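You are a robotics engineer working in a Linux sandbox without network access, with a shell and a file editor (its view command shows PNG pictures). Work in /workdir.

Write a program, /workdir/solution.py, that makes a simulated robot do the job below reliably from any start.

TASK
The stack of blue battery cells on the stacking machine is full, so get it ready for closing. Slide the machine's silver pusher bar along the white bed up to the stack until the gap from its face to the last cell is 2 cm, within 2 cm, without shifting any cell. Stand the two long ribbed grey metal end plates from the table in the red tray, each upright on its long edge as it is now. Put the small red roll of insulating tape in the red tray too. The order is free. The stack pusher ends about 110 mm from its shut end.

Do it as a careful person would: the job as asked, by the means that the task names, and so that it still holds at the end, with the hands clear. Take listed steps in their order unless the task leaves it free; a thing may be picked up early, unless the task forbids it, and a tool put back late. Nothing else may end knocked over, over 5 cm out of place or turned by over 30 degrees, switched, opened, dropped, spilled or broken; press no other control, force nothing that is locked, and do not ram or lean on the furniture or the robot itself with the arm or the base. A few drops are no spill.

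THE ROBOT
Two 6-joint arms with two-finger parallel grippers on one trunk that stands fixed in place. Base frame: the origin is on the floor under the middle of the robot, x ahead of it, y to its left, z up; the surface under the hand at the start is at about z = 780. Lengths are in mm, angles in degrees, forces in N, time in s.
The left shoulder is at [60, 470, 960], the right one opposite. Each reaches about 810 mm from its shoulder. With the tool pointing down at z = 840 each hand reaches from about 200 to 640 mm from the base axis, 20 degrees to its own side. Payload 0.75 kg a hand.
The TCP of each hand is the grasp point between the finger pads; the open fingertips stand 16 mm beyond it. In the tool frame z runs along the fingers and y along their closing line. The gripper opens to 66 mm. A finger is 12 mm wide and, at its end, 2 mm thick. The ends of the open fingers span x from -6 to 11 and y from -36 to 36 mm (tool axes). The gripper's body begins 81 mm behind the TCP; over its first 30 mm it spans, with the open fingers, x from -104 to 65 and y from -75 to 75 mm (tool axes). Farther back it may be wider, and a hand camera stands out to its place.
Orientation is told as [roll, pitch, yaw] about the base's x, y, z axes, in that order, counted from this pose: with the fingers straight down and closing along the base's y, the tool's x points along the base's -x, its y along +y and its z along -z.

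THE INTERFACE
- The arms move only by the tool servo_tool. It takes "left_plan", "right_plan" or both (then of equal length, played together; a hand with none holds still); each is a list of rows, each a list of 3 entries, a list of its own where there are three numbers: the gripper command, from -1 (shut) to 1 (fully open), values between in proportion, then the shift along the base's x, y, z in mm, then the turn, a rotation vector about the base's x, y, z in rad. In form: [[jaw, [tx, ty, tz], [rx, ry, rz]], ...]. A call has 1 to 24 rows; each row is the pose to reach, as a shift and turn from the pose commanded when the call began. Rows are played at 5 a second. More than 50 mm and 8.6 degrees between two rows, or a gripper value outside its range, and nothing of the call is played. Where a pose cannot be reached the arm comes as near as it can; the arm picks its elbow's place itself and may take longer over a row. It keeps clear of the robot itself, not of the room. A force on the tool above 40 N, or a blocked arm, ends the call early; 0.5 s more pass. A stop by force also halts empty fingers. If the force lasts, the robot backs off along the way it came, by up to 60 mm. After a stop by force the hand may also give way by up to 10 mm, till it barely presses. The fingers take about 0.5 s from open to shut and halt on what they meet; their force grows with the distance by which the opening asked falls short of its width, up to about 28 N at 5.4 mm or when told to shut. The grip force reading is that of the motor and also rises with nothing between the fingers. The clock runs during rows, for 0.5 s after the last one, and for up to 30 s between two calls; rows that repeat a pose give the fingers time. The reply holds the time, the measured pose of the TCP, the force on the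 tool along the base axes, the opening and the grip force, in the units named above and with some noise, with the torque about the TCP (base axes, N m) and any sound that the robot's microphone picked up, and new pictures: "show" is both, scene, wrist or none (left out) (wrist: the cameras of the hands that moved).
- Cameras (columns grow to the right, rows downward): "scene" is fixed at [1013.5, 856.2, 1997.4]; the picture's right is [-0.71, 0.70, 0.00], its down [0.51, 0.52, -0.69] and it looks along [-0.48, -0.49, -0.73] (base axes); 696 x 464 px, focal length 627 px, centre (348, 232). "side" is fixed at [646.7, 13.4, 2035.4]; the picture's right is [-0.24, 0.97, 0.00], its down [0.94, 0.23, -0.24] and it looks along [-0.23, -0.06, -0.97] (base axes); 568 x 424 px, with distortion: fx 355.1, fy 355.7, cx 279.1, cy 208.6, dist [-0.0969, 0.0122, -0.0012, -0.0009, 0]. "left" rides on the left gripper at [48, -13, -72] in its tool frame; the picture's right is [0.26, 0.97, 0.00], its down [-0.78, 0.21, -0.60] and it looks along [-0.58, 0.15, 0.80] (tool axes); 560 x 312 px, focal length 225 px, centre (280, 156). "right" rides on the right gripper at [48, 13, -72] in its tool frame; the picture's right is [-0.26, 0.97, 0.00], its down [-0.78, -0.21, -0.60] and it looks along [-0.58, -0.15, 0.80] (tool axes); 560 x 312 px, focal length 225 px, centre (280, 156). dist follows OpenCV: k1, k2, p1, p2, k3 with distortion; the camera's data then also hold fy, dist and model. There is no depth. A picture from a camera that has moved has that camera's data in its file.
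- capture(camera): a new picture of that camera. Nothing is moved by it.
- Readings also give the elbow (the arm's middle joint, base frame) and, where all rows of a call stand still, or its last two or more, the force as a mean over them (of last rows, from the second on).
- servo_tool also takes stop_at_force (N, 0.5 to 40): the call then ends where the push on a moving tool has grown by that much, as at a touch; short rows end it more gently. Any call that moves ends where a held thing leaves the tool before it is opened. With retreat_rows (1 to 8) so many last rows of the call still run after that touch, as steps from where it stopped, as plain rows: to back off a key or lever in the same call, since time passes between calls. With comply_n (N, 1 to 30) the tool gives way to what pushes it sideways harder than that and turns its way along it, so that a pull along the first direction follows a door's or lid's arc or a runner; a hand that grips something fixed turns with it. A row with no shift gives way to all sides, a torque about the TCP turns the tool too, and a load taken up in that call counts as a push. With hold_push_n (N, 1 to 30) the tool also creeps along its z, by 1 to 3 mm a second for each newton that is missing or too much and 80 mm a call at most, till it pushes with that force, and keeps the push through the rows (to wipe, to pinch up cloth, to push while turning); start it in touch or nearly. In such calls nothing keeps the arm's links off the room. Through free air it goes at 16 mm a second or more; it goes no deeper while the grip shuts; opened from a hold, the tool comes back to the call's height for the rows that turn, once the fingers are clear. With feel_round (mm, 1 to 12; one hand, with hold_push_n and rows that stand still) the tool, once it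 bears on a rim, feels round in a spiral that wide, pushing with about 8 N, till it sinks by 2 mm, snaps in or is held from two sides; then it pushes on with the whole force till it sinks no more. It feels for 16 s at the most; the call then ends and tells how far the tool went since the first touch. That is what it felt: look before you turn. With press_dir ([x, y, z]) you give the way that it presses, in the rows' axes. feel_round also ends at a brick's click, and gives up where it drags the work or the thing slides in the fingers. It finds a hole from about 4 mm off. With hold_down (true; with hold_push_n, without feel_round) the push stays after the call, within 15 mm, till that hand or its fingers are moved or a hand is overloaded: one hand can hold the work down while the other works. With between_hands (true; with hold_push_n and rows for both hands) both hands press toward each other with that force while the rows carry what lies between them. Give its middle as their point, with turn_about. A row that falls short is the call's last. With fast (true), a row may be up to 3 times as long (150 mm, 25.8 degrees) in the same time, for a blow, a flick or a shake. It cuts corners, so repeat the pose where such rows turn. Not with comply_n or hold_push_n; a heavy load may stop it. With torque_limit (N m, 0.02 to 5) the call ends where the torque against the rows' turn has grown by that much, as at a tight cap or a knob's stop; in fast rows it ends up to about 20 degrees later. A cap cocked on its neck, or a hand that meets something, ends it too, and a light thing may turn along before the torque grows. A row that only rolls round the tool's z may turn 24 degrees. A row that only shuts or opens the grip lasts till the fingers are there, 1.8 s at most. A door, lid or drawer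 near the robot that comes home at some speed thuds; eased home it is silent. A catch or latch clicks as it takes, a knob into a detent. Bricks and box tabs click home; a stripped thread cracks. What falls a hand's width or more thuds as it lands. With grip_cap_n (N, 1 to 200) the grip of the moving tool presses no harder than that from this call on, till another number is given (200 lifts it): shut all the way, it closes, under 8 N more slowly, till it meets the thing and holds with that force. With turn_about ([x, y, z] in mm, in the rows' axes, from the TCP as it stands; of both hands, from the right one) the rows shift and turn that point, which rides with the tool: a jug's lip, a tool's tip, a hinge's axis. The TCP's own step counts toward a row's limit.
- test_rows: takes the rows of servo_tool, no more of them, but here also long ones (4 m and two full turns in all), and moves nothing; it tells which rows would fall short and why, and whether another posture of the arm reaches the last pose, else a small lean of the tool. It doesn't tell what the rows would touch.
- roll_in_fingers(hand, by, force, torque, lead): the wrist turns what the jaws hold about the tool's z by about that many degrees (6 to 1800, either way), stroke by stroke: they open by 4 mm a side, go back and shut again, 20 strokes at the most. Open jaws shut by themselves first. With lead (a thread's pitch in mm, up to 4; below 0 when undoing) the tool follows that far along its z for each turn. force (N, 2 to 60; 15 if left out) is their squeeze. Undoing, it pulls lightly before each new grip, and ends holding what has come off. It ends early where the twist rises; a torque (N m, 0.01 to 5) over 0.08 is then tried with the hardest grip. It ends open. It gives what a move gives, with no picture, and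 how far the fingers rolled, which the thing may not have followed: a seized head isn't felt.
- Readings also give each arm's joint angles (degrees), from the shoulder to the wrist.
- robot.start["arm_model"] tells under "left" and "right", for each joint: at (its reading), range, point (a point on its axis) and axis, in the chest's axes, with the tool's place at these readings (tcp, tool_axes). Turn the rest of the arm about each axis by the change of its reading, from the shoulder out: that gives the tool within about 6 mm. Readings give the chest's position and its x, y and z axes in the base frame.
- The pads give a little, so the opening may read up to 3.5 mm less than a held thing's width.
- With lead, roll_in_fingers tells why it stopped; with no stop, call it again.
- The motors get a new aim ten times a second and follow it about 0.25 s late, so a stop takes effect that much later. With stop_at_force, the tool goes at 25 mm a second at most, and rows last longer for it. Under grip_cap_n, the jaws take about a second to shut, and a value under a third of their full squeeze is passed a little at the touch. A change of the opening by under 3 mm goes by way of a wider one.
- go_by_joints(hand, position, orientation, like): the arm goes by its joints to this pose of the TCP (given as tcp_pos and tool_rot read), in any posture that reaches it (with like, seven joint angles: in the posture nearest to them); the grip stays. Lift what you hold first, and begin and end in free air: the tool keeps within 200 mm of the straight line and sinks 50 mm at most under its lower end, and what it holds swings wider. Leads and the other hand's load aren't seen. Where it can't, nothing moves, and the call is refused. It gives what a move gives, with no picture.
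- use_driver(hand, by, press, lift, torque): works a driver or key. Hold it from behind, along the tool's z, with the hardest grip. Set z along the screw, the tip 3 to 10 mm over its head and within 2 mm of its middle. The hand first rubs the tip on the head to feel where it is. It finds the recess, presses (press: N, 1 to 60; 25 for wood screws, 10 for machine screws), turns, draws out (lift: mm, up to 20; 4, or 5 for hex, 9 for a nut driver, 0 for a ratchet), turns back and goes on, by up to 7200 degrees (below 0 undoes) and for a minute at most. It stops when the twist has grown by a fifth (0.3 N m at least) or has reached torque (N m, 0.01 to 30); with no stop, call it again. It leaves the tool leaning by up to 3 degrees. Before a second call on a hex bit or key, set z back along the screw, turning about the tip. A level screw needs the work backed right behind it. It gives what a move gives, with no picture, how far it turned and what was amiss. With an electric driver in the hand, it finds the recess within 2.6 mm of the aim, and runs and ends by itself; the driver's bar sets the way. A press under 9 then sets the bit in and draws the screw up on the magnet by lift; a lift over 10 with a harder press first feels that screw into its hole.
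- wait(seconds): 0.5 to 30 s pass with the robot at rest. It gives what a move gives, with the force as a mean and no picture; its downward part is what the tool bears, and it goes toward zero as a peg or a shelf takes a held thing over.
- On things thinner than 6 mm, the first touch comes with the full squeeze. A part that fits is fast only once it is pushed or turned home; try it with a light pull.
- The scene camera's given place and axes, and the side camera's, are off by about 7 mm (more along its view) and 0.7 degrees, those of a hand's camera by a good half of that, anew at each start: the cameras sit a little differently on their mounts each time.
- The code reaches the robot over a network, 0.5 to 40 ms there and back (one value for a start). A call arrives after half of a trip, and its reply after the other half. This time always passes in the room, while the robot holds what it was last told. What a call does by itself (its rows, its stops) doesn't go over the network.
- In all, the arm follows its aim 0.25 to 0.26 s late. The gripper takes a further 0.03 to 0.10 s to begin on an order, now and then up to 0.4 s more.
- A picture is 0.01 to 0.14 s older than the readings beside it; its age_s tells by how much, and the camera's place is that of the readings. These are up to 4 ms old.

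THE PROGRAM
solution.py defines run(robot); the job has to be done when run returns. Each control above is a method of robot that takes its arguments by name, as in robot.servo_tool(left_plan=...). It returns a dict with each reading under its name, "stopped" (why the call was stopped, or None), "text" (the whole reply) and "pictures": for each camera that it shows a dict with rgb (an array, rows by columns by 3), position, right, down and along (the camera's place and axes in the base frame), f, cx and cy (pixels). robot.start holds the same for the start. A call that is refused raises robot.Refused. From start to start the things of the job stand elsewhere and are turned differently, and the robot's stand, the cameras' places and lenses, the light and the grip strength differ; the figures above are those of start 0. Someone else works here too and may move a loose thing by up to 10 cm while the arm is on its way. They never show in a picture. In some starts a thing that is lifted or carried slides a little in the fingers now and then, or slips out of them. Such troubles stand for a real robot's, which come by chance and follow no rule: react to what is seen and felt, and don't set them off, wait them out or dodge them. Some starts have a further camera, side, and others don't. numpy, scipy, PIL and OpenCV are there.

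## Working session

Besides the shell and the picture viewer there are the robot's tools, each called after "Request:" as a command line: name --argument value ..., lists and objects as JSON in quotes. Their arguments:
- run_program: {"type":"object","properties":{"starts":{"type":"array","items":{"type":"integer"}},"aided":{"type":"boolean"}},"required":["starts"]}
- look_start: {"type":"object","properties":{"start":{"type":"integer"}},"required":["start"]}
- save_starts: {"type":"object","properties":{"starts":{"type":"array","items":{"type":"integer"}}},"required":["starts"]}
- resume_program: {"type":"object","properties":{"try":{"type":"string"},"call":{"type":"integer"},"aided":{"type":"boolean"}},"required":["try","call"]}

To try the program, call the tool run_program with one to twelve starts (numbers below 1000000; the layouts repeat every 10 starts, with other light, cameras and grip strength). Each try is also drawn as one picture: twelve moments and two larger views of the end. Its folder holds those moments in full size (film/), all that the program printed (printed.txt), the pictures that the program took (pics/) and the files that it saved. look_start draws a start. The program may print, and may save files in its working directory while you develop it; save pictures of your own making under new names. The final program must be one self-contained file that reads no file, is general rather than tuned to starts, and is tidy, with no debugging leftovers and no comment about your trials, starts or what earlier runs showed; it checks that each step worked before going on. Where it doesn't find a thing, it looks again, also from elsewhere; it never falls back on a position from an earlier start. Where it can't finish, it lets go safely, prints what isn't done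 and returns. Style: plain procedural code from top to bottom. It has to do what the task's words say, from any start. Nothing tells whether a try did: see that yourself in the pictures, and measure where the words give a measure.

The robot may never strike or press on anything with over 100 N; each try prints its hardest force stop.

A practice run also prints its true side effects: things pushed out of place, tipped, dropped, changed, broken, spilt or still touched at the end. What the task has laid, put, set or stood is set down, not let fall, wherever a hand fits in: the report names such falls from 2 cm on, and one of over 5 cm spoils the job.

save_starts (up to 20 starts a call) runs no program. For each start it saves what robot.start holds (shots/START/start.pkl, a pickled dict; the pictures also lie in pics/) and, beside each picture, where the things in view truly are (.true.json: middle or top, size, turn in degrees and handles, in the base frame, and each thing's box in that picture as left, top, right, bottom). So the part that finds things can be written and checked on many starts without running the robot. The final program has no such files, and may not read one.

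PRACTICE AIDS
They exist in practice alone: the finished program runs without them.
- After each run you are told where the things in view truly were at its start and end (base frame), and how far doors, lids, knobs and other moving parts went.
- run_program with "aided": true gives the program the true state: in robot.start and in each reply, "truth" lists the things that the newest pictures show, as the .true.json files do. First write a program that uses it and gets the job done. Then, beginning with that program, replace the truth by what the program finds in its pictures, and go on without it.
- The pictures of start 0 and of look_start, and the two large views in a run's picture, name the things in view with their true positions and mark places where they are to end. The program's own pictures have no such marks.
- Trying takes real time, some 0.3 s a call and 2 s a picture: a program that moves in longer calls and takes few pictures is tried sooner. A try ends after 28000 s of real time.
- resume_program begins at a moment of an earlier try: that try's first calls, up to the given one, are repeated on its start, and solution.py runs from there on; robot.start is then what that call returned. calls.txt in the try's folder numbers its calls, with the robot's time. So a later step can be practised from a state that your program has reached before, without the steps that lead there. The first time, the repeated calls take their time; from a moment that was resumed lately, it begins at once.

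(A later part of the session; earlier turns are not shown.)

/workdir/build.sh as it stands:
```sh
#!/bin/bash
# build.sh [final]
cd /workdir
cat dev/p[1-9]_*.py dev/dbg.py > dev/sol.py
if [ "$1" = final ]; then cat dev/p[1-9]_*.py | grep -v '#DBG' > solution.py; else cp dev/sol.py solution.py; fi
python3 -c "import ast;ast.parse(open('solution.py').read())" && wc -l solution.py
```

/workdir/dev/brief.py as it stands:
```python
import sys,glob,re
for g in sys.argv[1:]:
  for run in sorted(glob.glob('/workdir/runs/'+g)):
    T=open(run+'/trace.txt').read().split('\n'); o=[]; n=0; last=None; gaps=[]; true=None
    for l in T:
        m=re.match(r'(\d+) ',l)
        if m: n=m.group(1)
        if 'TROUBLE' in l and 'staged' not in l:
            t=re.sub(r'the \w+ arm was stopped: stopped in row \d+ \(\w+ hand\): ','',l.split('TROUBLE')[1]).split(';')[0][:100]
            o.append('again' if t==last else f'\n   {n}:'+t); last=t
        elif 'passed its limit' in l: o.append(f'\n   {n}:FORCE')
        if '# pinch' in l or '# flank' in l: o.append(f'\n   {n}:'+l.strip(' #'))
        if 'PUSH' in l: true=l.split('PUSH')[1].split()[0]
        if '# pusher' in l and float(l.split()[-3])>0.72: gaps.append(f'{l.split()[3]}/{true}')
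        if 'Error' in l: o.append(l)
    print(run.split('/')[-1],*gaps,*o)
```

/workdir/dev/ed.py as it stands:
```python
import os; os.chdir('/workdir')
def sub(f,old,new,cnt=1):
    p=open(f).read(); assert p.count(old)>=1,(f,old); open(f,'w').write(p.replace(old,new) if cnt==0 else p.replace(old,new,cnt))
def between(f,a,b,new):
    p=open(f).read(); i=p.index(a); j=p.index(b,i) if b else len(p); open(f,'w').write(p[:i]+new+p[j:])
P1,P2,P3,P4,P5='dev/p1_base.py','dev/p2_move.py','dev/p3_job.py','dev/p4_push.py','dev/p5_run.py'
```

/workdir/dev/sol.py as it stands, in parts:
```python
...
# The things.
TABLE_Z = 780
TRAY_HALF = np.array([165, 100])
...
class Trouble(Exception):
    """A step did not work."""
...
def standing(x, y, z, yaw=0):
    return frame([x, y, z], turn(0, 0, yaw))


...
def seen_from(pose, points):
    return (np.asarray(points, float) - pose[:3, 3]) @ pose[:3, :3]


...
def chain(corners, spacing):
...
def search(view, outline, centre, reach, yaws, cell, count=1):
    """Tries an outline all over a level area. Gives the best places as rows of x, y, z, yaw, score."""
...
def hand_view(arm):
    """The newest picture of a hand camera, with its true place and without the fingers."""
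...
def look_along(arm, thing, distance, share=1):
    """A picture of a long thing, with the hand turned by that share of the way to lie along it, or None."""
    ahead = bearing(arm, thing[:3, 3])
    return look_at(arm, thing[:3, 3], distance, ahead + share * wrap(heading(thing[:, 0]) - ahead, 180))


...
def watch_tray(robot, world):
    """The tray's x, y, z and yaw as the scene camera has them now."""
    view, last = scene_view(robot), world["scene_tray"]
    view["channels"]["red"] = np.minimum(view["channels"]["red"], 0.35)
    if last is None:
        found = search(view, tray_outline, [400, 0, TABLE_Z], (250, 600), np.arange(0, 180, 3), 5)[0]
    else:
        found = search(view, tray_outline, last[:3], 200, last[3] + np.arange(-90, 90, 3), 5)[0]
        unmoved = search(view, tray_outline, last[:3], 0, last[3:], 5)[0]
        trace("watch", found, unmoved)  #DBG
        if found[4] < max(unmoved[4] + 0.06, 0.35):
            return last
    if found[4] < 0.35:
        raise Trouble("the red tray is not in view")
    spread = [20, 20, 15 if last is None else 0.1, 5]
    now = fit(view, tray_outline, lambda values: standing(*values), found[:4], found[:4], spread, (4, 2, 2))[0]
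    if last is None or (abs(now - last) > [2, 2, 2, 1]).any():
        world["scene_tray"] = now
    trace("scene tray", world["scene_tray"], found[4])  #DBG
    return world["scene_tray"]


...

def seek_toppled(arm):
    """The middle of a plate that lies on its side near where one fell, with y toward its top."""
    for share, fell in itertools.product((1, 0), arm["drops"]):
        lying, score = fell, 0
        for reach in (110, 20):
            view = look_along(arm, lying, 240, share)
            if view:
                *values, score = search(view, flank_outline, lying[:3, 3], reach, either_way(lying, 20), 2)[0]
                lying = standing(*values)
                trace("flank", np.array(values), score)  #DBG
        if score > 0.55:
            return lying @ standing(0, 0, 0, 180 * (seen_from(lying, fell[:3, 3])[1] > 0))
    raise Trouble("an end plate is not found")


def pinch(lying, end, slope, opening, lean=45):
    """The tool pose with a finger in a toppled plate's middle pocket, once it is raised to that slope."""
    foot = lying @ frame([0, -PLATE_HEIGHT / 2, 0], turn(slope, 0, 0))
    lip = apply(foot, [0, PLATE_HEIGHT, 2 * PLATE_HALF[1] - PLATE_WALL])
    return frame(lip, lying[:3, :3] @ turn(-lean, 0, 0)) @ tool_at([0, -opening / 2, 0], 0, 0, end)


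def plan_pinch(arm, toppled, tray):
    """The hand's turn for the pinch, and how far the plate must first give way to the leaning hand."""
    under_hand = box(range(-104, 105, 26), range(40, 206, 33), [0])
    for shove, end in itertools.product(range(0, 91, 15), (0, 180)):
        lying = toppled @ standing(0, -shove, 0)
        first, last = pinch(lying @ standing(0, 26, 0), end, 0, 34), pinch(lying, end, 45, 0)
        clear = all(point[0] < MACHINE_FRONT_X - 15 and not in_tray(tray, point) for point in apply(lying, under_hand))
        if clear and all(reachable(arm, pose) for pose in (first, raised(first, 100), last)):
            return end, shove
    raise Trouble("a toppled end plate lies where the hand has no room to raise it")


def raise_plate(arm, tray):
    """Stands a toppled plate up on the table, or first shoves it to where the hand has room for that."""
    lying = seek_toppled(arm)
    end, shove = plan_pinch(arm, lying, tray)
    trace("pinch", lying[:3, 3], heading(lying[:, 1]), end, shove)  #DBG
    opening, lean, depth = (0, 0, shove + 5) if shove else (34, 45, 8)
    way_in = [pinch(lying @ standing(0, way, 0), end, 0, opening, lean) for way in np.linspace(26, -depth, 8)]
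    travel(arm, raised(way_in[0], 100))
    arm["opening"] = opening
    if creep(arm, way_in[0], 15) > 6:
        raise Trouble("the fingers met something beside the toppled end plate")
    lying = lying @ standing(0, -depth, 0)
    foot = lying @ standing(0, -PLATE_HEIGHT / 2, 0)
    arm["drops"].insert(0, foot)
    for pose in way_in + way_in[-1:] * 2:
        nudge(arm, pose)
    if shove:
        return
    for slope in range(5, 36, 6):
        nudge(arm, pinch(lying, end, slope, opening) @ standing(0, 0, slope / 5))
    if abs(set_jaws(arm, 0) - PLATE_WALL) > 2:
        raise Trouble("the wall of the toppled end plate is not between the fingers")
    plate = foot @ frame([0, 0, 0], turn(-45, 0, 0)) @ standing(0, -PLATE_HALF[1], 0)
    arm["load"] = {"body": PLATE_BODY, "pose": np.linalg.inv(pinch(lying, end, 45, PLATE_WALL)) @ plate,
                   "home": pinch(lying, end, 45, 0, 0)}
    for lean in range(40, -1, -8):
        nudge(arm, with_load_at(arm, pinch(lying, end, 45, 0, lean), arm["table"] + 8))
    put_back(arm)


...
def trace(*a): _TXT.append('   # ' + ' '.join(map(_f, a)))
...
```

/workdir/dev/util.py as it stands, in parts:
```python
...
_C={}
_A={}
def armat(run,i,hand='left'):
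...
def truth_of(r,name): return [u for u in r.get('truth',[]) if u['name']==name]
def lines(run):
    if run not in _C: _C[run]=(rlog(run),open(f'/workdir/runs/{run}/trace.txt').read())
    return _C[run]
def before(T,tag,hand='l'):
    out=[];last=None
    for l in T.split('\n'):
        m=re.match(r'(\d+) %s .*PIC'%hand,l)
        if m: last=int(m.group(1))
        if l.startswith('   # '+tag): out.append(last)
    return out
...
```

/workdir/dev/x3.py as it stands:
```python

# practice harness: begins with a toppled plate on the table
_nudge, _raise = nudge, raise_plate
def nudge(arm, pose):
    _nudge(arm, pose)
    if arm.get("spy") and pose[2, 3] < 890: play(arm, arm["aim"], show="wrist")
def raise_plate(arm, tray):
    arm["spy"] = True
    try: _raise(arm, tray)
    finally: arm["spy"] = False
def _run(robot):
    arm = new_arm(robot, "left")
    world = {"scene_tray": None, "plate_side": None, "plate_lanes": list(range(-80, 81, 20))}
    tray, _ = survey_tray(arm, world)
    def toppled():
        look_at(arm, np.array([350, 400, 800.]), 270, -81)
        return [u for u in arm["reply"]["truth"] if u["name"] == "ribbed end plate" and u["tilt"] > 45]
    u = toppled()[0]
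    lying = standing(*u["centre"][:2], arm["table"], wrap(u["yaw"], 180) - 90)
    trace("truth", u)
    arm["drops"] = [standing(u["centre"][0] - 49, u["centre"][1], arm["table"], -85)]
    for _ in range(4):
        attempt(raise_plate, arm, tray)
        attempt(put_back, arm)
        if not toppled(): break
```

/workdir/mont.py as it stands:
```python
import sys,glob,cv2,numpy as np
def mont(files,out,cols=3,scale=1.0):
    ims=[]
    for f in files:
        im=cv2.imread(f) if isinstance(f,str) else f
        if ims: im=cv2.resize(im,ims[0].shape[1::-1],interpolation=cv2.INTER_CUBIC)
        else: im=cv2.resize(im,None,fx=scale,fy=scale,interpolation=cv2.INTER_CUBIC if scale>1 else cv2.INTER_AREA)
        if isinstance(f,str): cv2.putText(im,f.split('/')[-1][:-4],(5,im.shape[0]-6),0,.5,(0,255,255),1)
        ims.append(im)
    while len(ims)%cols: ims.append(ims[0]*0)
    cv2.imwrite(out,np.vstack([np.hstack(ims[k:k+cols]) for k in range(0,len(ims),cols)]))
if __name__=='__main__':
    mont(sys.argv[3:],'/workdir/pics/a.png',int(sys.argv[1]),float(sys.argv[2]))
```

Request:
resume_program --try "017_start506" --call 215 --aided true

```text
start 506: the program ran to its end; ended at 378 s after 130 calls; force stops 0; side effects: none; picture: runs/019_start506/film.png
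truly, at the start (base frame, mm): stack pusher middle [788.0, 301.0, 899.0], slid to -150.0 (shut 90.0, open -500.0); ribbed end plate middle [274.0, 456.0, 816.0], turned -4.0 degrees; reject tray middle [371.0, 45.0, 805.0], turned 173.0 degrees; ribbed end plate middle [353.0, 410.0, 816.0], turned 1.0 degrees; insulating tape middle [333.0, -157.0, 789.0], turned 129.0 degrees; stack press button middle [560.0, -485.0, 832.0], slid to -0.0 (shut 0.0, open 5.0); pusher back button middle [560.0, -430.0, 832.0], slid to -0.0 (shut 0.0, open 5.0); cell call button middle [560.0, -540.0, 832.0], slid to -0.0 (shut 0.0, open 5.0); clamp switch middle [560.0, -608.0, 838.0], turned to -45.0 degrees (shut -45.0, open 45.0)
truly, at the end (base frame, mm): stack pusher middle [788.0, 301.0, 899.0], slid to -150.0 (shut 90.0, open -500.0); ribbed end plate middle [372.0, 57.0, 820.0], turned 80.0 degrees; reject tray middle [371.0, 44.0, 805.0], turned 173.0 degrees; ribbed end plate middle [315.0, 315.0, 816.0], turned 4.0 degrees; insulating tape middle [265.0, 4.0, 793.0], turned 164.0 degrees; busbar middle [425.0, 563.0, 787.0], turned -87.0 degrees; busbar middle [473.0, 563.0, 787.0], turned -91.0 degrees; busbar middle [425.0, 619.0, 787.0], turned -93.0 degrees; busbar tray middle [450.0, 620.0, 790.0], turned -90.0 degrees; busbar middle [473.0, 619.0, 787.0], turned -94.0 degrees; busbar middle [425.0, 675.0, 787.0], turned -94.0 degrees; pusher back button middle [560.0, -430.0, 832.0], slid to -0.0 (shut 0.0, open 5.0); stack press button middle [560.0, -485.0, 832.0], slid to -0.0 (shut 0.0, open 5.0); busbar middle [473.0, 675.0, 787.0], turned -89.0 degrees; cell call button middle [560.0, -540.0, 832.0], slid to -0.0 (shut 0.0, open 5.0); mica board middle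 [310.0, 750.0, 781.0], turned -90.0 degrees
truly, parts that move: stack pusher slides from 90 (shut) to -500 (open) mm: -150 at the start, -150 to -150 on the way, -150 at the end; stack press button slides from 0 (shut) to 5 (open) mm: -0 at the start, -0 to -0 on the way, -0 at the end; pusher back button slides from 0 (shut) to 5 (open) mm: -0 at the start, -0 to -0 on the way, -0 at the end; cell call button slides from 0 (shut) to 5 (open) mm: -0 at the start, -0 to -0 on the way, -0 at the end; clamp switch turns from -45 (shut) to 45 (open) degrees: -45 at the start, -45 to -45 on the way, -45 at the end
```

```bash
cd /workdir; cat > dev/tr.sh <<'E'
#!/bin/bash
# compact trace of the newest run
r=${1:-$(ls -t /workdir/runs | head -1)}; echo $r
grep 'PIC\|TROUBLE\|flank\|pinch\|!stop\|Error' /workdir/runs/$r/trace.txt | sed 's/ l t[0-9]* d\[0 0 0\]//; s/PIC TRUE plate//; s/\.0\b//g; s/ PUSH.*//' | cut -c1-150 | head -${2:-70}
E
chmod +x dev/tr.sh; dev/tr.sh
```

```text
019_start506
3 p[272.9 16.3 1034.4] r[0.50 5.2 -7.5] F[-13  27 -14] o65.9  [372, 57, 820] 80 0
7 p[301.7 451.2 1057] r[-3.2 18.3 -79.8] F[13 -6  6] o65.9  [378, 330, 793] -72 90
9 p[289.8 384.5 1015.8] r[-2 18.5 -83.4] F[2 0 8] o65.9  [378, 330, 793] -72 90
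   # flank [375 328 780.9 -81] 0.78
11 p[328.8 379.1 1010.8] r[-2.9 18.8 -79.9] F[-5  2 -2] o65.9  [378, 330, 793] -72 90
   # flank [377 326 780.9 99] 0.80
   # pinch [377 326 780.9] 9.00 0 45
16 p[437.7 336.9 876.2] r[-2.6 -1.9 -79.7] F[-4  0  3] o0  [378, 330, 793] -72 90
18 p[439 336.5 863.9] r[-2.6 -1.9 -79.7] F[ 2 -1  6] o0  [378, 330, 793] -72 90
20 p[439.1 336 848.6] r[-2.6 -1.9 -79.6] F[3 0 6] o0  [378, 330, 793] -72 90
22 p[437.9 336 832.3] r[-2.6 -1.9 -79.5] F[4 0 7] o0  [378, 330, 793] -72 90
24 p[437.1 335.2 818.7] r[-2.6 -1.9 -79.5] F[3 0 6] o0  [378, 330, 793] -72 90
26 p[438.3 334.8 804] r[-2.6 -1.9 -79.7] F[ 4 -2  6] o0  [378, 330, 793] -72 90
28 p[437.7 335.4 802.9] r[-2.6 -1.9 -79.8] F[ 4 -2  7] o0  [378, 330, 793] -72 90
30 p[428 337.5 796.8] r[-3.1 -1.5 -79.5] F[18 -4  0] o0  [378, 330, 793] -72 90
32 p[414.1 332.1 798.2] r[-3.7 -1 -79.8] F[15 -4 -8] o0  [368, 328, 793] 23 90
34 p[406.6 330.9 804.2] r[-3.7 -1 -79.7] F[15 -5 -8] o0  [362, 327, 793] 8 90
36 p[394.2 329.5 805.1] r[-3.9 -0.90 -79.7] F[16 -5 -6] o0  [350, 326, 793] 19 90
38 p[385.5 326.6 806.1] r[-3.7 -0.90 -79.8] F[16 -4 -5] o0  [342, 324, 793] -58 90
40 p[376 325.2 806.2] r[-3.3 -1.2 -79.7] F[17 -4 -1] o0  [333, 322, 793] -170 90
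42 p[364.3 323.5 806.1] r[-3 -1.3 -79.9] F[16 -5  0] o0  [321, 320, 793] -170 90
44 p[364.4 323.6 806] r[-2.7 -1.5 -79.8] F[14 -5  3] o0  [321, 320, 793] -170 90
46 p[364.5 323.7 805.3] r[-2.3 -1.7 -79.8] F[17 -4  5] o0  [321, 320, 793] -170 90
49 p[298.7 453.2 1053.1] r[-3.5 18.7 -80] F[ 2  0 -9] o66  [316, 321, 793] 176 90
51 p[249 362.7 1015.4] r[-2.5 18.8 -79.4] F[1 0 8] o66  [316, 321, 793] 176 90
   # flank [312.1 316.5 780.9 97] 0.86
53 p[266.6 369.5 1011] r[-3 19.4 -81.7] F[-10   5  -3] o66  [316, 321, 793] 176 90
   # flank [312.1 316.5 780.9 97] 0.83
   # pinch [312.1 316.5 780.9] 7.00 0 0
58 p[364.2 321.4 888.1] r[-47.6 -0.20 -80.6] F[-4  0  5] o33.9  [316, 321, 793] 176 90
60 p[363.1 323.5 873.7] r[-47.3 -0.40 -80.6] F[ 4 -2  5] o33.9  [316, 321, 793] 176 90
62 p[362 323.3 858.5] r[-47.1 -0.50 -80.5] F[ 6 -2  5] o33.9  [316, 321, 793] 176 90
64 p[362 322.9 844.8] r[-47 -0.60 -80.4] F[6 0 5] o33.9  [316, 321, 793] 176 90
66 p[361.6 322.5 829.8] r[-47 -0.60 -80.3] F[3 0 5] o33.9  [316, 321, 793] 176 90
68 p[360.7 323 816.1] r[-47.3 -0.50 -80.4] F[0 0 6] o33.9  [316, 321, 793] 176 90
70 p[360.1 322.9 815.1] r[-47.5 -0.50 -80.4] F[-7  2  5] o33.9  [316, 321, 793] 176 90
72 p[358.3 322.6 813.5] r[-47.5 -0.30 -80.4] F[ 8 -1  2] o33.9  [316, 321, 793] 176 90
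74 p[350.9 322.3 810.3] r[-48.3 0 -80.3] F[19 -3 -4] o34.1  [313, 320, 793] -179 90
76 p[345.8 321.2 812.6] r[-48.7 0.30 -80.4] F[18 -3 -9] o34.1  [308, 320, 793] -175 90
78 p[342.9 320 815.3] r[-48.7 0.30 -80.4] F[17 -4 -8] o34.1  [308, 320, 793] -174 90
80 p[336.7 320.4 816.7] r[-48.9 0.40 -80.4] F[17 -4 -8] o34.1  [308, 320, 793] -174 90
82 p[331.9 318.3 816] r[-48.9 0.40 -80.5] F[17 -4 -8] o34.1  [308, 320, 793] -174 90
84 p[328.4 318.1 816.5] r[-48.8 0.40 -80.5] F[16 -4 -7] o34.1  [308, 320, 793] -174 90
86 p[327.8 318.3 816.3] r[-48.8 0.40 -80.4] F[16 -4 -7] o34.1  [308, 320, 793] -174 90
88 p[327.6 318.3 816.4] r[-48.8 0.40 -80.4] F[15 -4 -8] o34.1  [308, 320, 793] -174 90
90 p[326.7 318.5 819] r[-48.7 0.30 -80.4] F[ 17  -5 -11] o34.4  [307, 320, 794] 6 89
92 p[320.2 318.1 828.1] r[-48.4 0.30 -80.4] F[ 16  -4 -11] o34.4  [303, 319, 798] 7 81
94 p[317.5 317.2 833.4] r[-48.4 0.30 -80.4] F[ 16  -4 -10] o34.4  [300, 319, 801] 7 77
96 p[309.6 316.3 839.9] r[-48.5 0.30 -80.4] F[18 -4 -9] o34.4  [294, 318, 804] 7 71
98 p[304.1 315.5 844] r[-48.6 0.40 -80.4] F[18 -4 -8] o34.3  [289, 318, 806] 7 68
100 p[297.1 314.8 849.9] r[-48.6 0.40 -80.4] F[17 -4 -8] o34.3  [284, 317, 808] 7 62
103 p[302.2 315 858.2] r[-44.2 0.30 -80.4] F[ 16  -5 -10] o3.1  [287, 317, 821] 7 42
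105 p[303.2 315.8 862.9] r[-36.1 0 -80.6] F[17 -6 -9] o3.1  [293, 318, 825] 6 34
107 p[302.6 314.4 864.8] r[-28.1 0 -80.9] F[16 -6 -9] o3.1  [298, 316, 827] 6 26
109 p[302.6 316.5 865.9] r[-20.3 -0.20 -81.3] F[15 -6 -8] o3.1  [304, 318, 828] 5 18
111 p[302.6 314.6 864.3] r[-12.5 -0.10 -81.3] F[13 -7 -8] o3.1  [309, 316, 828] 5 10
113 p[302.4 315.5 860.5] r[-4.7 -0.30 -81.6] F[15 -8 -9] o3.1  [314, 315, 827] 4 3
115 p[303.6 314.8 857.6] r[-3.7 -1 -81.6] F[ 4 -2 -1] o3.1  [316, 314, 824] 4 2
117 p[304.6 314.6 855.1] r[-3.1 -1.4 -81.6] F[ 2 -1  4] o3.1  [317, 314, 821] 4 2
119 p[303.3 315.6 850] r[-3 -1.4 -81.7] F[ 3 -1  5] o3.1  [315, 315, 816] 4 1
122 p[296.6 318.1 851.1] r[-4.7 -0.40 -82.1] F[ -1  -1 -10] o14.8  [315, 315, 816] 4 0
124 p[303.6 314 872.4] r[-4.9 -0.50 -82.2] F[ -2   0 -10] o14.8  [315, 315, 816] 4 0
126 p[302.5 314.9 882.3] r[-4.9 -0.50 -82.3] F[ -3  -1 -11] o14.8  [315, 315, 816] 4 0
130 p[300.4 451.2 1051.6] r[-4 18.7 -80.3] F[  1  -1 -10] o65.7  [315, 315, 816] 4 0
```

```bash
cd /workdir/dev; python3 - <<'E'
from ed import *
sub(P3,'end, 0, 34), pinch','end, 0, 40), pinch')
sub(P3,'else (34, 45, 8)','else (40, 45, 8)')
E
cd ..; ./build.sh; cat dev/sol.py dev/x3.py > solution.py
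```

```text
1138 solution.py
```

Request:
resume_program --try "017_start500" --call 301 --aided true

```text
start 500: the program ran to its end; ended at 438 s after 47 calls; force stops 0; side effects: end plate tipped; end plate was dropped, not set down; picture: runs/020_start500/film.png
truly, at the start (base frame, mm): stack pusher middle [788.0, 301.0, 899.0], slid to -150.0 (shut 90.0, open -500.0); ribbed end plate middle [274.0, 424.0, 816.0], turned 6.0 degrees; reject tray middle [395.0, 106.0, 805.0], turned 172.0 degrees; ribbed end plate middle [353.0, 400.0, 816.0], turned 0.0 degrees; insulating tape middle [390.0, -147.0, 789.0], turned 17.0 degrees; stack press button middle [560.0, -485.0, 832.0], slid to -0.0 (shut 0.0, open 5.0); pusher back button middle [560.0, -430.0, 832.0], slid to -0.0 (shut 0.0, open 5.0); cell call button middle [560.0, -540.0, 832.0], slid to -0.0 (shut 0.0, open 5.0); clamp switch middle [560.0, -608.0, 838.0], turned to -45.0 degrees (shut -45.0, open 45.0)
truly, at the end (base frame, mm): stack pusher middle [788.0, 301.0, 899.0], slid to -150.0 (shut 90.0, open -500.0); ribbed end plate middle [393.0, 106.0, 820.0], turned 80.0 degrees; reject tray middle [392.0, 96.0, 805.0], turned 172.0 degrees; ribbed end plate middle [397.0, 393.0, 793.0], turned -135.0 degrees; insulating tape middle [285.0, 59.0, 793.0], turned 55.0 degrees; busbar middle [425.0, 563.0, 787.0], turned -87.0 degrees; busbar middle [425.0, 619.0, 787.0], turned -93.0 degrees; busbar middle [473.0, 563.0, 787.0], turned -91.0 degrees; busbar tray middle [450.0, 620.0, 790.0], turned -90.0 degrees; busbar middle [473.0, 619.0, 787.0], turned -94.0 degrees; busbar middle [425.0, 675.0, 787.0], turned -94.0 degrees; pusher back button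 middle [560.0, -430.0, 832.0], slid to -0.0 (shut 0.0, open 5.0); stack press button middle [560.0, -485.0, 832.0], slid to -0.0 (shut 0.0, open 5.0); busbar middle [473.0, 675.0, 787.0], turned -89.0 degrees; cell call button middle [560.0, -540.0, 832.0], slid to -0.0 (shut 0.0, open 5.0); mica board middle [310.0, 750.0, 781.0], turned -90.0 degrees
truly, parts that move: stack pusher slides from 90 (shut) to -500 (open) mm: -150 at the start, -150 to -150 on the way, -150 at the end; stack press button slides from 0 (shut) to 5 (open) mm: -0 at the start, -0 to -0 on the way, -0 at the end; pusher back button slides from 0 (shut) to 5 (open) mm: -0 at the start, -0 to -0 on the way, -0 at the end; cell call button slides from 0 (shut) to 5 (open) mm: -0 at the start, -0 to -0 on the way, -0 at the end; clamp switch turns from -45 (shut) to 45 (open) degrees: -45 at the start, -45 to -45 on the way, -45 at the end
```

Request:
resume_program --try "017_start504" --call 244 --aided true

```text
start 504: the program ran to its end; ended at 405 s after 135 calls; force stops 0; side effects: end plate was dropped, not set down; ribbed end plate was let fall 7 cm into its place; picture: runs/021_start504/film.png
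truly, at the start (base frame, mm): stack pusher middle [788.0, 351.0, 899.0], slid to -150.0 (shut 90.0, open -500.0); ribbed end plate middle [311.0, 429.0, 816.0], turned -7.0 degrees; reject tray middle [412.0, 111.0, 805.0], turned -7.0 degrees; ribbed end plate middle [383.0, 394.0, 816.0], turned 5.0 degrees; insulating tape middle [337.0, -216.0, 789.0], turned 175.0 degrees; busbar middle [425.0, 613.0, 787.0], turned -87.0 degrees; main switch middle [325.0, -757.0, 852.0], turned to 0.0 degrees (shut -90.0, open 0.0); cell call button middle [560.0, -490.0, 832.0], slid to -0.0 (shut 0.0, open 5.0); stack press button middle [560.0, -435.0, 832.0], slid to -0.0 (shut 0.0, open 5.0); clamp switch middle [560.0, -558.0, 838.0], turned to -45.0 degrees (shut -45.0, open 45.0); busbar middle [473.0, 613.0, 787.0], turned -91.0 degrees; pusher back button middle [560.0, -380.0, 832.0], slid to -0.0 (shut 0.0, open 5.0); busbar middle [425.0, 669.0, 787.0], turned -93.0 degrees
truly, at the end (base frame, mm): stack pusher middle [788.0, 351.0, 899.0], slid to -150.0 (shut 90.0, open -500.0); ribbed end plate middle [415.0, 122.0, 820.0], turned 83.0 degrees; reject tray middle [412.0, 109.0, 805.0], turned -7.0 degrees; ribbed end plate middle [335.0, 385.0, 816.0], turned 9.0 degrees; insulating tape middle [351.0, 69.0, 793.0], turned -159.0 degrees; busbar middle [425.0, 613.0, 787.0], turned -87.0 degrees; busbar middle [473.0, 613.0, 787.0], turned -91.0 degrees; busbar middle [425.0, 669.0, 787.0], turned -93.0 degrees; stack press button middle [560.0, -435.0, 832.0], slid to -0.0 (shut 0.0, open 5.0); busbar tray middle [450.0, 670.0, 790.0], turned -90.0 degrees; cell call button middle [560.0, -490.0, 832.0], slid to -0.0 (shut 0.0, open 5.0); pusher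 back button middle [560.0, -380.0, 832.0], slid to -0.0 (shut 0.0, open 5.0); busbar middle [473.0, 669.0, 787.0], turned -94.0 degrees; clamp switch middle [560.0, -558.0, 838.0], turned to -45.0 degrees (shut -45.0, open 45.0); main switch middle [325.0, -757.0, 852.0], turned to 0.0 degrees (shut -90.0, open 0.0); busbar middle [425.0, 725.0, 787.0], turned -94.0 degrees
truly, parts that move: stack pusher slides from 90 (shut) to -500 (open) mm: -150 at the start, -150 to -150 on the way, -150 at the end; main switch turns from -90 (shut) to 0 (open) degrees: 0 at the start, 0 to 0 on the way, 0 at the end; cell call button slides from 0 (shut) to 5 (open) mm: -0 at the start, -0 to -0 on the way, -0 at the end; stack press button slides from 0 (shut) to 5 (open) mm: -0 at the start, -0 to -0 on the way, -0 at the end; clamp switch turns from -45 (shut) to 45 (open) degrees: -45 at the start, -45 to -45 on the way, -45 at the end; pusher back button slides from 0 (shut) to 5 (open) mm: -0 at the start, -0 to -0 on the way, -0 at the end
```

Request:
resume_program --try "010_start28" --call 159 --aided true

```text
start 28: the program ran to its end; ended at 199 s after 40 calls; force stops 0; side effects: end plate tipped; end plate was dropped, not set down; ribbed end plate was let fall 6 cm into its place; picture: runs/022_start28/film.png
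truly, at the start (base frame, mm): stack pusher middle [788.0, 301.0, 899.0], slid to -150.0 (shut 90.0, open -500.0); ribbed end plate middle [274.0, 424.0, 816.0], turned 8.0 degrees; reject tray middle [387.0, 65.0, 805.0], turned -156.0 degrees; ribbed end plate middle [353.0, 400.0, 816.0], turned 0.0 degrees; insulating tape middle [265.0, -142.0, 789.0], turned 1.0 degrees; busbar middle [425.0, 563.0, 787.0], turned -87.0 degrees; busbar middle [473.0, 563.0, 787.0], turned -91.0 degrees; busbar middle [425.0, 619.0, 787.0], turned -93.0 degrees; busbar tray middle [450.0, 620.0, 790.0], turned -90.0 degrees; busbar middle [473.0, 619.0, 787.0], turned -94.0 degrees; stack press button middle [560.0, -485.0, 832.0], slid to -0.0 (shut 0.0, open 5.0); pusher back button middle [560.0, -430.0, 832.0], slid to -0.0 (shut 0.0, open 5.0); cell call button middle [560.0, -540.0, 832.0], slid to -0.0 (shut 0.0, open 5.0); clamp switch middle [560.0, -608.0, 838.0], turned to -45.0 degrees (shut -45.0, open 45.0); busbar middle [425.0, 675.0, 787.0], turned -94.0 degrees
truly, at the end (base frame, mm): stack pusher middle [788.0, 301.0, 899.0], slid to -150.0 (shut 90.0, open -500.0); ribbed end plate middle [319.0, 424.0, 793.0], turned -171.0 degrees; reject tray middle [387.0, 65.0, 805.0], turned -156.0 degrees; ribbed end plate middle [383.0, 74.0, 820.0], turned -63.0 degrees; insulating tape middle [315.0, -23.0, 793.0], turned -15.0 degrees; busbar middle [425.0, 563.0, 787.0], turned -87.0 degrees; busbar middle [473.0, 563.0, 787.0], turned -91.0 degrees; busbar middle [425.0, 619.0, 787.0], turned -93.0 degrees; busbar tray middle [450.0, 620.0, 790.0], turned -90.0 degrees; busbar middle [473.0, 619.0, 787.0], turned -94.0 degrees; busbar middle [425.0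, 675.0, 787.0], turned -94.0 degrees; pusher back button middle [560.0, -430.0, 832.0], slid to -0.0 (shut 0.0, open 5.0); stack press button middle [560.0, -485.0, 832.0], slid to -0.0 (shut 0.0, open 5.0); busbar middle [473.0, 675.0, 787.0], turned -89.0 degrees; cell call button middle [560.0, -540.0, 832.0], slid to -0.0 (shut 0.0, open 5.0); mica board middle [310.0, 750.0, 781.0], turned -90.0 degrees
truly, parts that move: stack pusher slides from 90 (shut) to -500 (open) mm: -150 at the start, -150 to -150 on the way, -150 at the end; stack press button slides from 0 (shut) to 5 (open) mm: -0 at the start, -0 to -0 on the way, -0 at the end; pusher back button slides from 0 (shut) to 5 (open) mm: -0 at the start, -0 to -0 on the way, -0 at the end; cell call button slides from 0 (shut) to 5 (open) mm: -0 at the start, -0 to -0 on the way, -0 at the end; clamp switch turns from -45 (shut) to 45 (open) degrees: -45 at the start, -45 to -45 on the way, -45 at the end
```

```bash
cd /workdir/dev; python3 brief.py '02[012]*'
```

```text
020_start500 
   9:flank [280.0 359.0 781.0 -89.0] 0.52 
   11:flank [272.0 375.0 781.0 -89.0] 0.43 
   13:flank [278.0 367.0 781.0 91.0] 0.44 
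   15:flank [268.0 387.0 781.0 271.0] 0.40 
   15: raise_plate an end plate is not found 
   19:flank [280.0 359.0 781.0 91.0] 0.53 
   21:flank [272.0 375.0 781.0 271.0] 0.43 
   23:flank [278.0 367.0 781.0 -89.0] 0.45 
   25:flank [270.0 387.0 781.0 93.0] 0.39 again 
   29:flank [280.0 373.0 781.0 -89.0] 0.53 
   31:flank [274.0 381.0 781.0 -89.0] 0.40 
   33:flank [276.0 365.0 781.0 -89.0] 0.45 
   35:flank [270.0 385.0 781.0 -87.0] 0.40 again 
   39:flank [280.0 359.0 781.0 91.0] 0.52 
   41:flank [272.0 373.0 781.0 91.0] 0.42 
   43:flank [278.0 365.0 781.0 91.0] 0.44 
   45:flank [268.0 383.0 781.0 93.0] 0.39 again
021_start504 
   9:flank [376.0 388.0 782.3 -87.0] 0.75 
   11:flank [376.0 386.0 782.3 93.0] 0.84 
   11:pinch [376.0 386.0 782.3] 3.00 0 30 
   53:flank [333.1 382.3 782.3 97.0] 0.84 
   55:flank [333.1 382.3 782.3 277.0] 0.84 
   55:pinch [333.1 382.3 782.3] 7.00 0 0
022_start28 
   10:flank [212.0 454.0 778.4 -91.0] 0.69 
   12:flank [220.0 444.0 778.4 -85.0] 0.56 
   12: raise_plate a toppled end plate lies where the hand has no room to raise it 
   16:flank [212.0 462.0 778.4 -91.0] 0.69 
   18:flank [218.0 442.0 778.4 -85.0] 0.53 
   20:flank [328.0 424.0 778.4 -81.0] 0.58 
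   22:flank [324.0 432.0 778.4 -81.0] 0.51 
   22: raise_plate an end plate is not found 
   26:flank [212.0 456.0 778.4 89.0] 0.69 
   28:flank [218.0 436.0 778.4 95.0] 0.55 
   28: raise_plate a toppled end plate lies where the hand has no room to raise it 
   32:flank [212.0 460.0 778.4 -91.0] 0.68 
   34:flank [218.0 442.0 778.4 -85.0] 0.54 
   36:flank [328.0 426.0 778.4 99.0] 0.60 
   38:flank [324.0 432.0 778.4 279.0] 0.51 
   38: raise_plate an end plate is not found
```

```bash
cd /workdir/dev; cat > t32.py <<'E'
from util import *
ims=[]
for run,i in (('022_start28',10),('022_start28',22),('020_start500',9),('021_start504',11)):
    L,T=lines(run); ims.append(np.ascontiguousarray(L[i]['pictures']['left']['rgb'][...,::-1]))
mont(ims,'/workdir/pics/a.png',2,1.2)
E
python3 t32.py; grep "TROUBLE" ../runs/017_start504/trace.txt | cut -c1-150 | head -6; ./tr.sh 021_start504 200 | tail -16
```

```text
   # TROUBLE stow_tape the tape has moved
   # TROUBLE stow_plate the end plate has moved
   # TROUBLE DROP left [371.0 360.0 938.0] [311 429 816] -7 t0 | [346 392 816] 0 t0
   # TROUBLE stow_plate the left arm was stopped: staged
   # TROUBLE DROP left [361.0 336.0 936.0] [308 430 816] -6 t0 | [375 384 793] -20 t90
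   # TROUBLE stow_plate the left arm was stopped: staged
101 p[323.3 380.3 847.3] r[-47.7 0.80 -82.2] F[17 -1 -8] o40.1  [310, 379, 806] 12 66
103 p[316.2 379.4 853] r[-47.7 0.70 -82.2] F[18 -1 -8] o40  [305, 379, 809] 13 60
106 p[323.7 379.4 859.2] r[-43.3 0.40 -82.1] F[ 17  -3 -10] o2.5  [306, 378, 821] 9 42
108 p[323.3 381.4 865.3] r[-35.3 0.60 -82.1] F[ 16  -3 -10] o2.5  [311, 381, 826] 9 34
110 p[323.7 381.5 865.8] r[-27.2 0.40 -82.2] F[16 -3 -8] o2.5  [317, 382, 825] 9 26
112 p[324.1 380.9 867.9] r[-19.1 0.40 -82.5] F[14 -3 -8] o2.5  [323, 382, 827] 8 18
114 p[322.7 380.8 864.7] r[-11.1 0.30 -82.5] F[16 -3 -8] o2.5  [327, 383, 825] 8 11
116 p[324.2 381.3 861.7] r[-3.1 0.40 -82.3] F[15 -3 -7] o2.5  [334, 384, 824] 9 4
118 p[325.2 380.7 858.4] r[-2 -0.10 -82.3] F[ 7 -3  1] o2.5  [335, 384, 820] 9 2
120 p[324.6 381 855.4] r[-1.5 -0.30 -82.3] F[ 3 -1  5] o2.5  [335, 385, 818] 9 1
122 p[324.6 380.9 853.8] r[-1.3 -0.40 -82.3] F[ 2 -1  6] o2.5  [335, 385, 816] 9 0
124 p[324.6 381 853.5] r[-1.3 -0.40 -82.3] F[ 3 -2 17] o2.5  [335, 385, 816] 9 0
127 p[319.4 381.2 854.4] r[-2.9 -0.80 -81.8] F[  6  -3 -10] o14.7  [335, 385, 816] 9 0
129 p[322 380.7 874] r[-3.4 -0.70 -81.8] F[ -1   0 -10] o14.7  [335, 385, 816] 9 0
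131 p[325.3 380 886.1] r[-3.4 -0.80 -81.8] F[ -1   0 -11] o14.7  [335, 385, 816] 9 0
135 p[292.9 453.7 1055.2] r[-2.6 20.2 -80.9] F[ 1  1 -9] o66  [335, 385, 816] 9 0
```

View /workdir/pics/a.png

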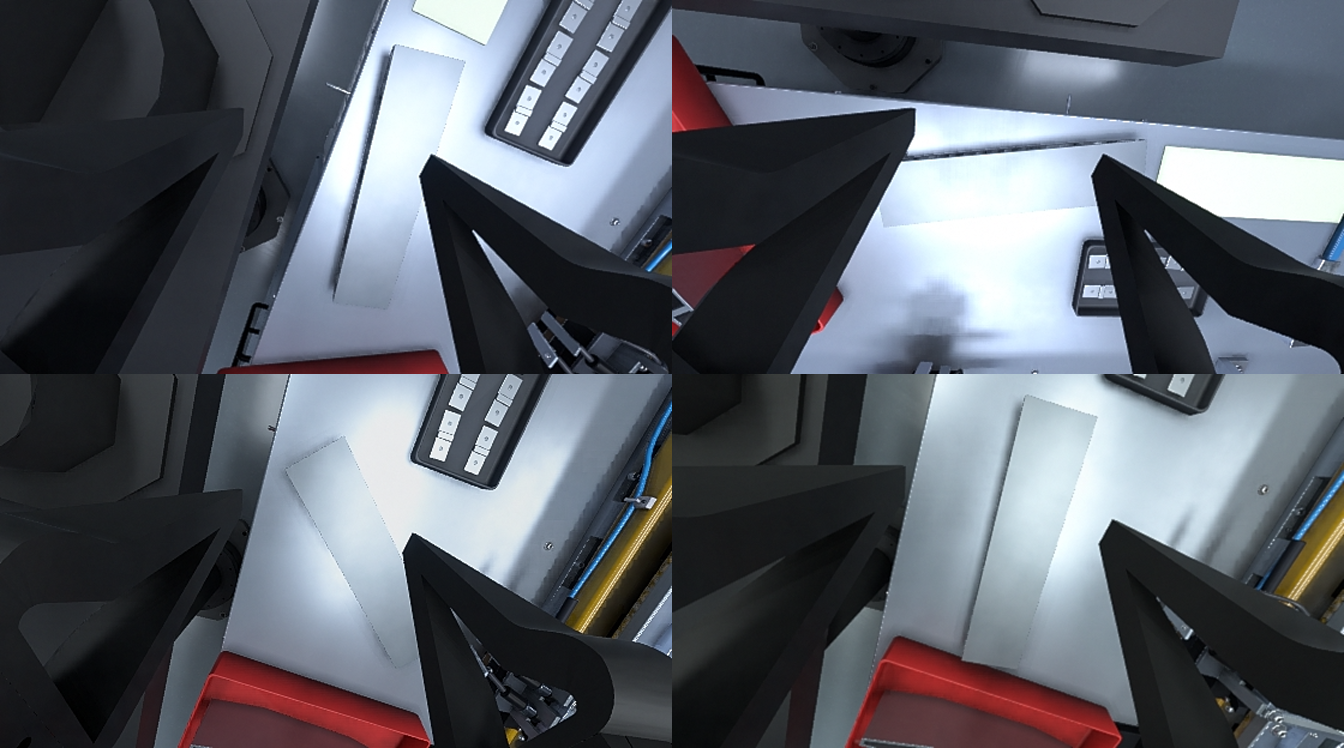

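```bash
cd /workdir/dev; cat > t33.py <<'E'
from util import *
import os, util
def fl2(eye):
    x,y=150,36
    c=[(-x,-y,24),(x,-y,24),(x,y,24),(-x,y,24),(-x,-y,24)]
    return {"faint": np.vstack([chain(c[k:k+2], (8,3)[k%2]) for k in range(4)])}
for run in sorted(glob.glob('/workdir/runs/'+sys.argv[1])):
    run=os.path.basename(run); T=open(f'/workdir/runs/{run}/trace.txt').read()
    I=before(T,'flank')
    if not I: continue
    L,T=lines(run); seen=set()
    for i in I:
        P=[u for u in truth_of(L[i],'ribbed end plate') if u['tilt']>45]
        if not P: continue
        u=P[0]; key=(tuple(u['centre']),tuple((np.array(L[i]['left_tcp_pos'])/40).round()))
        if key in seen: continue
        seen.add(key)
        a=armat(run,i); v=hand_view(a); out=[]
        for ol in (flank_outline,fl2):
            F=search(v,ol,[385,u['centre'][1],a['table']],110,np.arange(30,150,2),2,12)
            d=np.linalg.norm(F[:,:2]-u['centre'][:2],axis=1)
            out.append('%3d %3d %4d %.2f | %.2f'%(*(F[0,:2]-u['centre'][:2]),F[0,3],F[0,4],F[d>14,4].max()))
        print(run,i,u['centre'],*out,sep='   ',flush=True)
    util._C.clear(); util._A.clear()
E
(python3 t33.py '01[67]*' > /tmp/o1 2>&1 &  python3 t33.py '02*' > /tmp/o2 2>&1; python3 t33.py '019*' >> /tmp/o2 2>&1; wait); cat /tmp/o1 /tmp/o2
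```

```text
017_start500   210   [373.0, 344.0, 806.0]     2 -10  118 0.63 | 0.59     0  -8  118 0.58 | 0.54
017_start500   212   [373.0, 344.0, 806.0]     0  -6  116 0.67 | 0.66     0  -8  116 0.61 | 0.60
017_start500   260   [330.0, 320.0, 793.0]    -5  -4  140 0.69 | 0.60    -5  -4  140 0.61 | 0.48
017_start500   262   [330.0, 320.0, 793.0]    -3  -4  140 0.71 | 0.59    -3  -4  140 0.72 | 0.46
017_start500   303   [397.0, 393.0, 793.0]    -8  -4  136 0.60 | 0.53    -6  -6  136 0.51 | 0.40
017_start500   305   [397.0, 393.0, 793.0]    -4  -6  136 0.70 | 0.58    -4  -6  136 0.72 | 0.46
017_start500   351   [374.0, 373.0, 793.0]    -7  -4  138 0.58 | 0.53    -7  -6  138 0.52 | 0.42
017_start500   353   [374.0, 373.0, 793.0]    -3  -6  138 0.64 | 0.59    -5  -4  138 0.64 | 0.48
017_start500   399   [350.0, 352.0, 793.0]    -7  -4  138 0.63 | 0.57    -7  -6  138 0.56 | 0.47
017_start500   401   [350.0, 352.0, 793.0]    -3  -6  138 0.67 | 0.59    -3  -6  140 0.65 | 0.47
017_start500   443   [327.0, 331.0, 793.0]    -6  -4  138 0.65 | 0.58    -6  -4  138 0.53 | 0.45
017_start500   445   [327.0, 331.0, 793.0]    -4  -4  138 0.79 | 0.64    -4  -4  138 0.74 | 0.49
017_start500   488   [396.0, 403.0, 793.0]    -7  -4  134 0.57 | 0.53    -7  -4  134 0.48 | 0.40
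017_start500   490   [396.0, 403.0, 793.0]    -5  -4  134 0.67 | 0.52    -5  -4  134 0.64 | 0.39
017_start504   246   [375.0, 384.0, 793.0]     2   4   94 0.78 | 0.66     2   4   94 0.72 | 0.64
017_start504   248   [375.0, 384.0, 793.0]     2   4   94 0.86 | 0.68     2   4   94 0.88 | 0.56
017_start506   174   [424.0, 338.0, 793.0]    -3  -2  102 0.65 | 0.57    -3  -2  102 0.60 | 0.53
017_start506   176   [424.0, 338.0, 793.0]    -1  -6  102 0.71 | 0.64    -3  -2  102 0.66 | 0.57
017_start506   217   [378.0, 330.0, 793.0]    -3  -2  100 0.72 | 0.68    -3   0  100 0.64 | 0.64
017_start506   219   [378.0, 330.0, 793.0]    -3  -2  100 0.78 | 0.70    -3  -2  100 0.73 | 0.61
020_start500   9   [397.0, 393.0, 793.0]   -118  -8   92 0.52 | 0.52   -116 -32   92 0.49 | 0.49
020_start500   11   [397.0, 393.0, 793.0]    -8  -2  138 0.46 | 0.41    -8  -2  138 0.43 | 0.36
020_start500   13   [397.0, 393.0, 793.0]    -2  -4  138 0.78 | 0.65    -2  -4  138 0.64 | 0.48
020_start500   15   [397.0, 393.0, 793.0]    -8  -2  138 0.62 | 0.56    -8  -2  138 0.55 | 0.42
020_start500   31   [397.0, 393.0, 793.0]    -8  -2  138 0.41 | 0.38    -8  -2  138 0.42 | 0.38
021_start504   9   [375.0, 384.0, 793.0]     2   4   94 0.77 | 0.63     2   2   94 0.82 | 0.61
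021_start504   11   [375.0, 384.0, 793.0]     0   4   94 0.86 | 0.69     0   2   94 0.88 | 0.56
021_start504   53   [331.0, 380.0, 793.0]     2   2   96 0.84 | 0.68     2   2   96 0.86 | 0.63
022_start28   10   [319.0, 424.0, 793.0]     8   6   98 0.69 | 0.62     8   6   98 0.66 | 0.59
022_start28   12   [319.0, 424.0, 793.0]   -10   2   96 0.69 | 0.53   -12   2   96 0.73 | 0.54
022_start28   20   [319.0, 424.0, 793.0]     8   2   98 0.59 | 0.57     8   2   98 0.49 | 0.45
022_start28   22   [319.0, 424.0, 793.0]     6   6   98 0.53 | 0.52     4  22   98 0.45 | 0.45
Traceback (most recent call last):
  File "/workdir/dev/t33.py", line 18, in <module>
    a=armat(run,i); v=hand_view(a); out=[]
  File "/workdir/dev/util.py", line 14, in armat
    a=fresh(L,hand); seen=arr(re.findall(r'scene tray \[(.*?)\]',T)[0])
  File "/workdir/dev/util.py", line 40, in fresh
    a=new_arm(R,hand); calibrate_mount(a); return a
                       ~~~~~~~~~~~~~~~^^^
  File "/workdir/dev/sol.py", line 465, in calibrate_mount
    view, tool = make_view(arm["reply"]["pictures"][arm["hand"]]), read_pose(arm)
                           ~~~~~~~~~~~~~~~~~~~~~~~~^^^^^^^^^^^^^
KeyError: 'left'
```

```bash
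cd /workdir/dev; python3 - <<'E'
from ed import *
between(P3,'def seek_toppled','def pinch','''def seek_toppled(arm):
    """The middle of a plate that lies on its side near where one fell, with y toward its top."""
    for share, fell in itertools.product((1, 0), arm["drops"]):
        lying, score = fell, 0
        for _ in range(2):
            view, middle = look_along(arm, lying, 240, share), [TABLE_MIDDLE_X, *lying[1:3, 3]]
            if view:
                *values, score = search(view, flank_outline, middle, 120, range(0, 180, 2), 2)[0]
                lying = standing(*values)
                trace("flank", np.array(values), score)  #DBG
        if score > 0.58:
            return lying @ standing(0, 0, 0, 180 * (seen_from(lying, fell[:3, 3])[1] > 0))
    raise Trouble("an end plate is not found")


''')
sub(P1,'TABLE_Z = 780','TABLE_MIDDLE_X, TABLE_Z = 400, 780')
sub(P2,'[400, 0, TABLE_Z]','[TABLE_MIDDLE_X, 0, TABLE_Z]')
sub(P3,'[400, 0, TABLE_Z]','[TABLE_MIDDLE_X, 0, TABLE_Z]')
E
cd ..; ./build.sh; cat dev/sol.py dev/x3.py > solution.py
```

```text
1138 solution.py
```

Request:
resume_program --try "017_start500" --call 301 --aided true

```text
start 500: the program ran to its end; ended at 510 s after 135 calls; force stops 0; side effects: end plate was dropped, not set down; ribbed end plate was let fall 9 cm into its place; picture: runs/023_start500/film.png
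truly, at the start (base frame, mm): stack pusher middle [788.0, 301.0, 899.0], slid to -150.0 (shut 90.0, open -500.0); ribbed end plate middle [274.0, 424.0, 816.0], turned 6.0 degrees; reject tray middle [395.0, 106.0, 805.0], turned 172.0 degrees; ribbed end plate middle [353.0, 400.0, 816.0], turned 0.0 degrees; insulating tape middle [390.0, -147.0, 789.0], turned 17.0 degrees; stack press button middle [560.0, -485.0, 832.0], slid to -0.0 (shut 0.0, open 5.0); pusher back button middle [560.0, -430.0, 832.0], slid to -0.0 (shut 0.0, open 5.0); cell call button middle [560.0, -540.0, 832.0], slid to -0.0 (shut 0.0, open 5.0); clamp switch middle [560.0, -608.0, 838.0], turned to -45.0 degrees (shut -45.0, open 45.0)
truly, at the end (base frame, mm): stack pusher middle [788.0, 301.0, 899.0], slid to -150.0 (shut 90.0, open -500.0); ribbed end plate middle [389.0, 85.0, 820.0], turned 78.0 degrees; reject tray middle [388.0, 74.0, 805.0], turned 170.0 degrees; ribbed end plate middle [341.0, 313.0, 816.0], turned 47.0 degrees; insulating tape middle [279.0, 42.0, 793.0], turned 53.0 degrees; busbar middle [425.0, 563.0, 787.0], turned -87.0 degrees; busbar middle [473.0, 563.0, 787.0], turned -91.0 degrees; busbar middle [425.0, 619.0, 787.0], turned -93.0 degrees; busbar tray middle [450.0, 620.0, 790.0], turned -90.0 degrees; busbar middle [473.0, 619.0, 787.0], turned -94.0 degrees; busbar middle [425.0, 675.0, 787.0], turned -94.0 degrees; pusher back button middle [560.0, -430.0, 832.0], slid to -0.0 (shut 0.0, open 5.0); stack press button middle [560.0, -485.0, 832.0], slid to -0.0 (shut 0.0, open 5.0); busbar middle [473.0, 675.0, 787.0], turned -89.0 degrees; cell call button middle [560.0, -540.0, 832.0], slid to -0.0 (shut 0.0, open 5.0); mica board middle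 [310.0, 750.0, 781.0], turned -90.0 degrees
truly, parts that move: stack pusher slides from 90 (shut) to -500 (open) mm: -150 at the start, -150 to -150 on the way, -150 at the end; stack press button slides from 0 (shut) to 5 (open) mm: -0 at the start, -0 to -0 on the way, -0 at the end; pusher back button slides from 0 (shut) to 5 (open) mm: -0 at the start, -0 to -0 on the way, -0 at the end; cell call button slides from 0 (shut) to 5 (open) mm: -0 at the start, -0 to -0 on the way, -0 at the end; clamp switch turns from -45 (shut) to 45 (open) degrees: -45 at the start, -45 to -45 on the way, -45 at the end
```

Request:
resume_program --try "010_start28" --call 159 --aided true

```text
start 28: the program ran to its end; ended at 232 s after 90 calls; force stops 0; side effects: none; picture: runs/024_start28/film.png
truly, at the start (base frame, mm): stack pusher middle [788.0, 301.0, 899.0], slid to -150.0 (shut 90.0, open -500.0); ribbed end plate middle [274.0, 424.0, 816.0], turned 8.0 degrees; reject tray middle [387.0, 65.0, 805.0], turned -156.0 degrees; ribbed end plate middle [353.0, 400.0, 816.0], turned 0.0 degrees; insulating tape middle [265.0, -142.0, 789.0], turned 1.0 degrees; busbar middle [425.0, 563.0, 787.0], turned -87.0 degrees; busbar middle [473.0, 563.0, 787.0], turned -91.0 degrees; busbar middle [425.0, 619.0, 787.0], turned -93.0 degrees; busbar tray middle [450.0, 620.0, 790.0], turned -90.0 degrees; busbar middle [473.0, 619.0, 787.0], turned -94.0 degrees; stack press button middle [560.0, -485.0, 832.0], slid to -0.0 (shut 0.0, open 5.0); pusher back button middle [560.0, -430.0, 832.0], slid to -0.0 (shut 0.0, open 5.0); cell call button middle [560.0, -540.0, 832.0], slid to -0.0 (shut 0.0, open 5.0); clamp switch middle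 [560.0, -608.0, 838.0], turned to -45.0 degrees (shut -45.0, open 45.0); busbar middle [425.0, 675.0, 787.0], turned -94.0 degrees
truly, at the end (base frame, mm): stack pusher middle [788.0, 301.0, 899.0], slid to -150.0 (shut 90.0, open -500.0); ribbed end plate middle [325.0, 430.0, 816.0], turned 12.0 degrees; reject tray middle [387.0, 65.0, 805.0], turned -156.0 degrees; ribbed end plate middle [383.0, 74.0, 820.0], turned -63.0 degrees; insulating tape middle [315.0, -23.0, 793.0], turned -15.0 degrees; busbar middle [425.0, 563.0, 787.0], turned -87.0 degrees; busbar middle [473.0, 563.0, 787.0], turned -91.0 degrees; busbar middle [425.0, 619.0, 787.0], turned -93.0 degrees; busbar tray middle [450.0, 620.0, 790.0], turned -90.0 degrees; busbar middle [473.0, 619.0, 787.0], turned -94.0 degrees; busbar middle [425.0, 675.0, 787.0], turned -94.0 degrees; pusher back button middle [560.0, -430.0, 832.0], slid to -0.0 (shut 0.0, open 5.0); stack press button middle [560.0, -485.0, 832.0], slid to -0.0 (shut 0.0, open 5.0); busbar middle [473.0, 675.0, 787.0], turned -89.0 degrees; cell call button middle [560.0, -540.0, 832.0], slid to -0.0 (shut 0.0, open 5.0); mica board middle [310.0, 750.0, 781.0], turned -90.0 degrees
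truly, parts that move: stack pusher slides from 90 (shut) to -500 (open) mm: -150 at the start, -150 to -150 on the way, -150 at the end; stack press button slides from 0 (shut) to 5 (open) mm: -0 at the start, -0 to -0 on the way, -0 at the end; pusher back button slides from 0 (shut) to 5 (open) mm: -0 at the start, -0 to -0 on the way, -0 at the end; cell call button slides from 0 (shut) to 5 (open) mm: -0 at the start, -0 to -0 on the way, -0 at the end; clamp switch turns from -45 (shut) to 45 (open) degrees: -45 at the start, -45 to -45 on the way, -45 at the end
```

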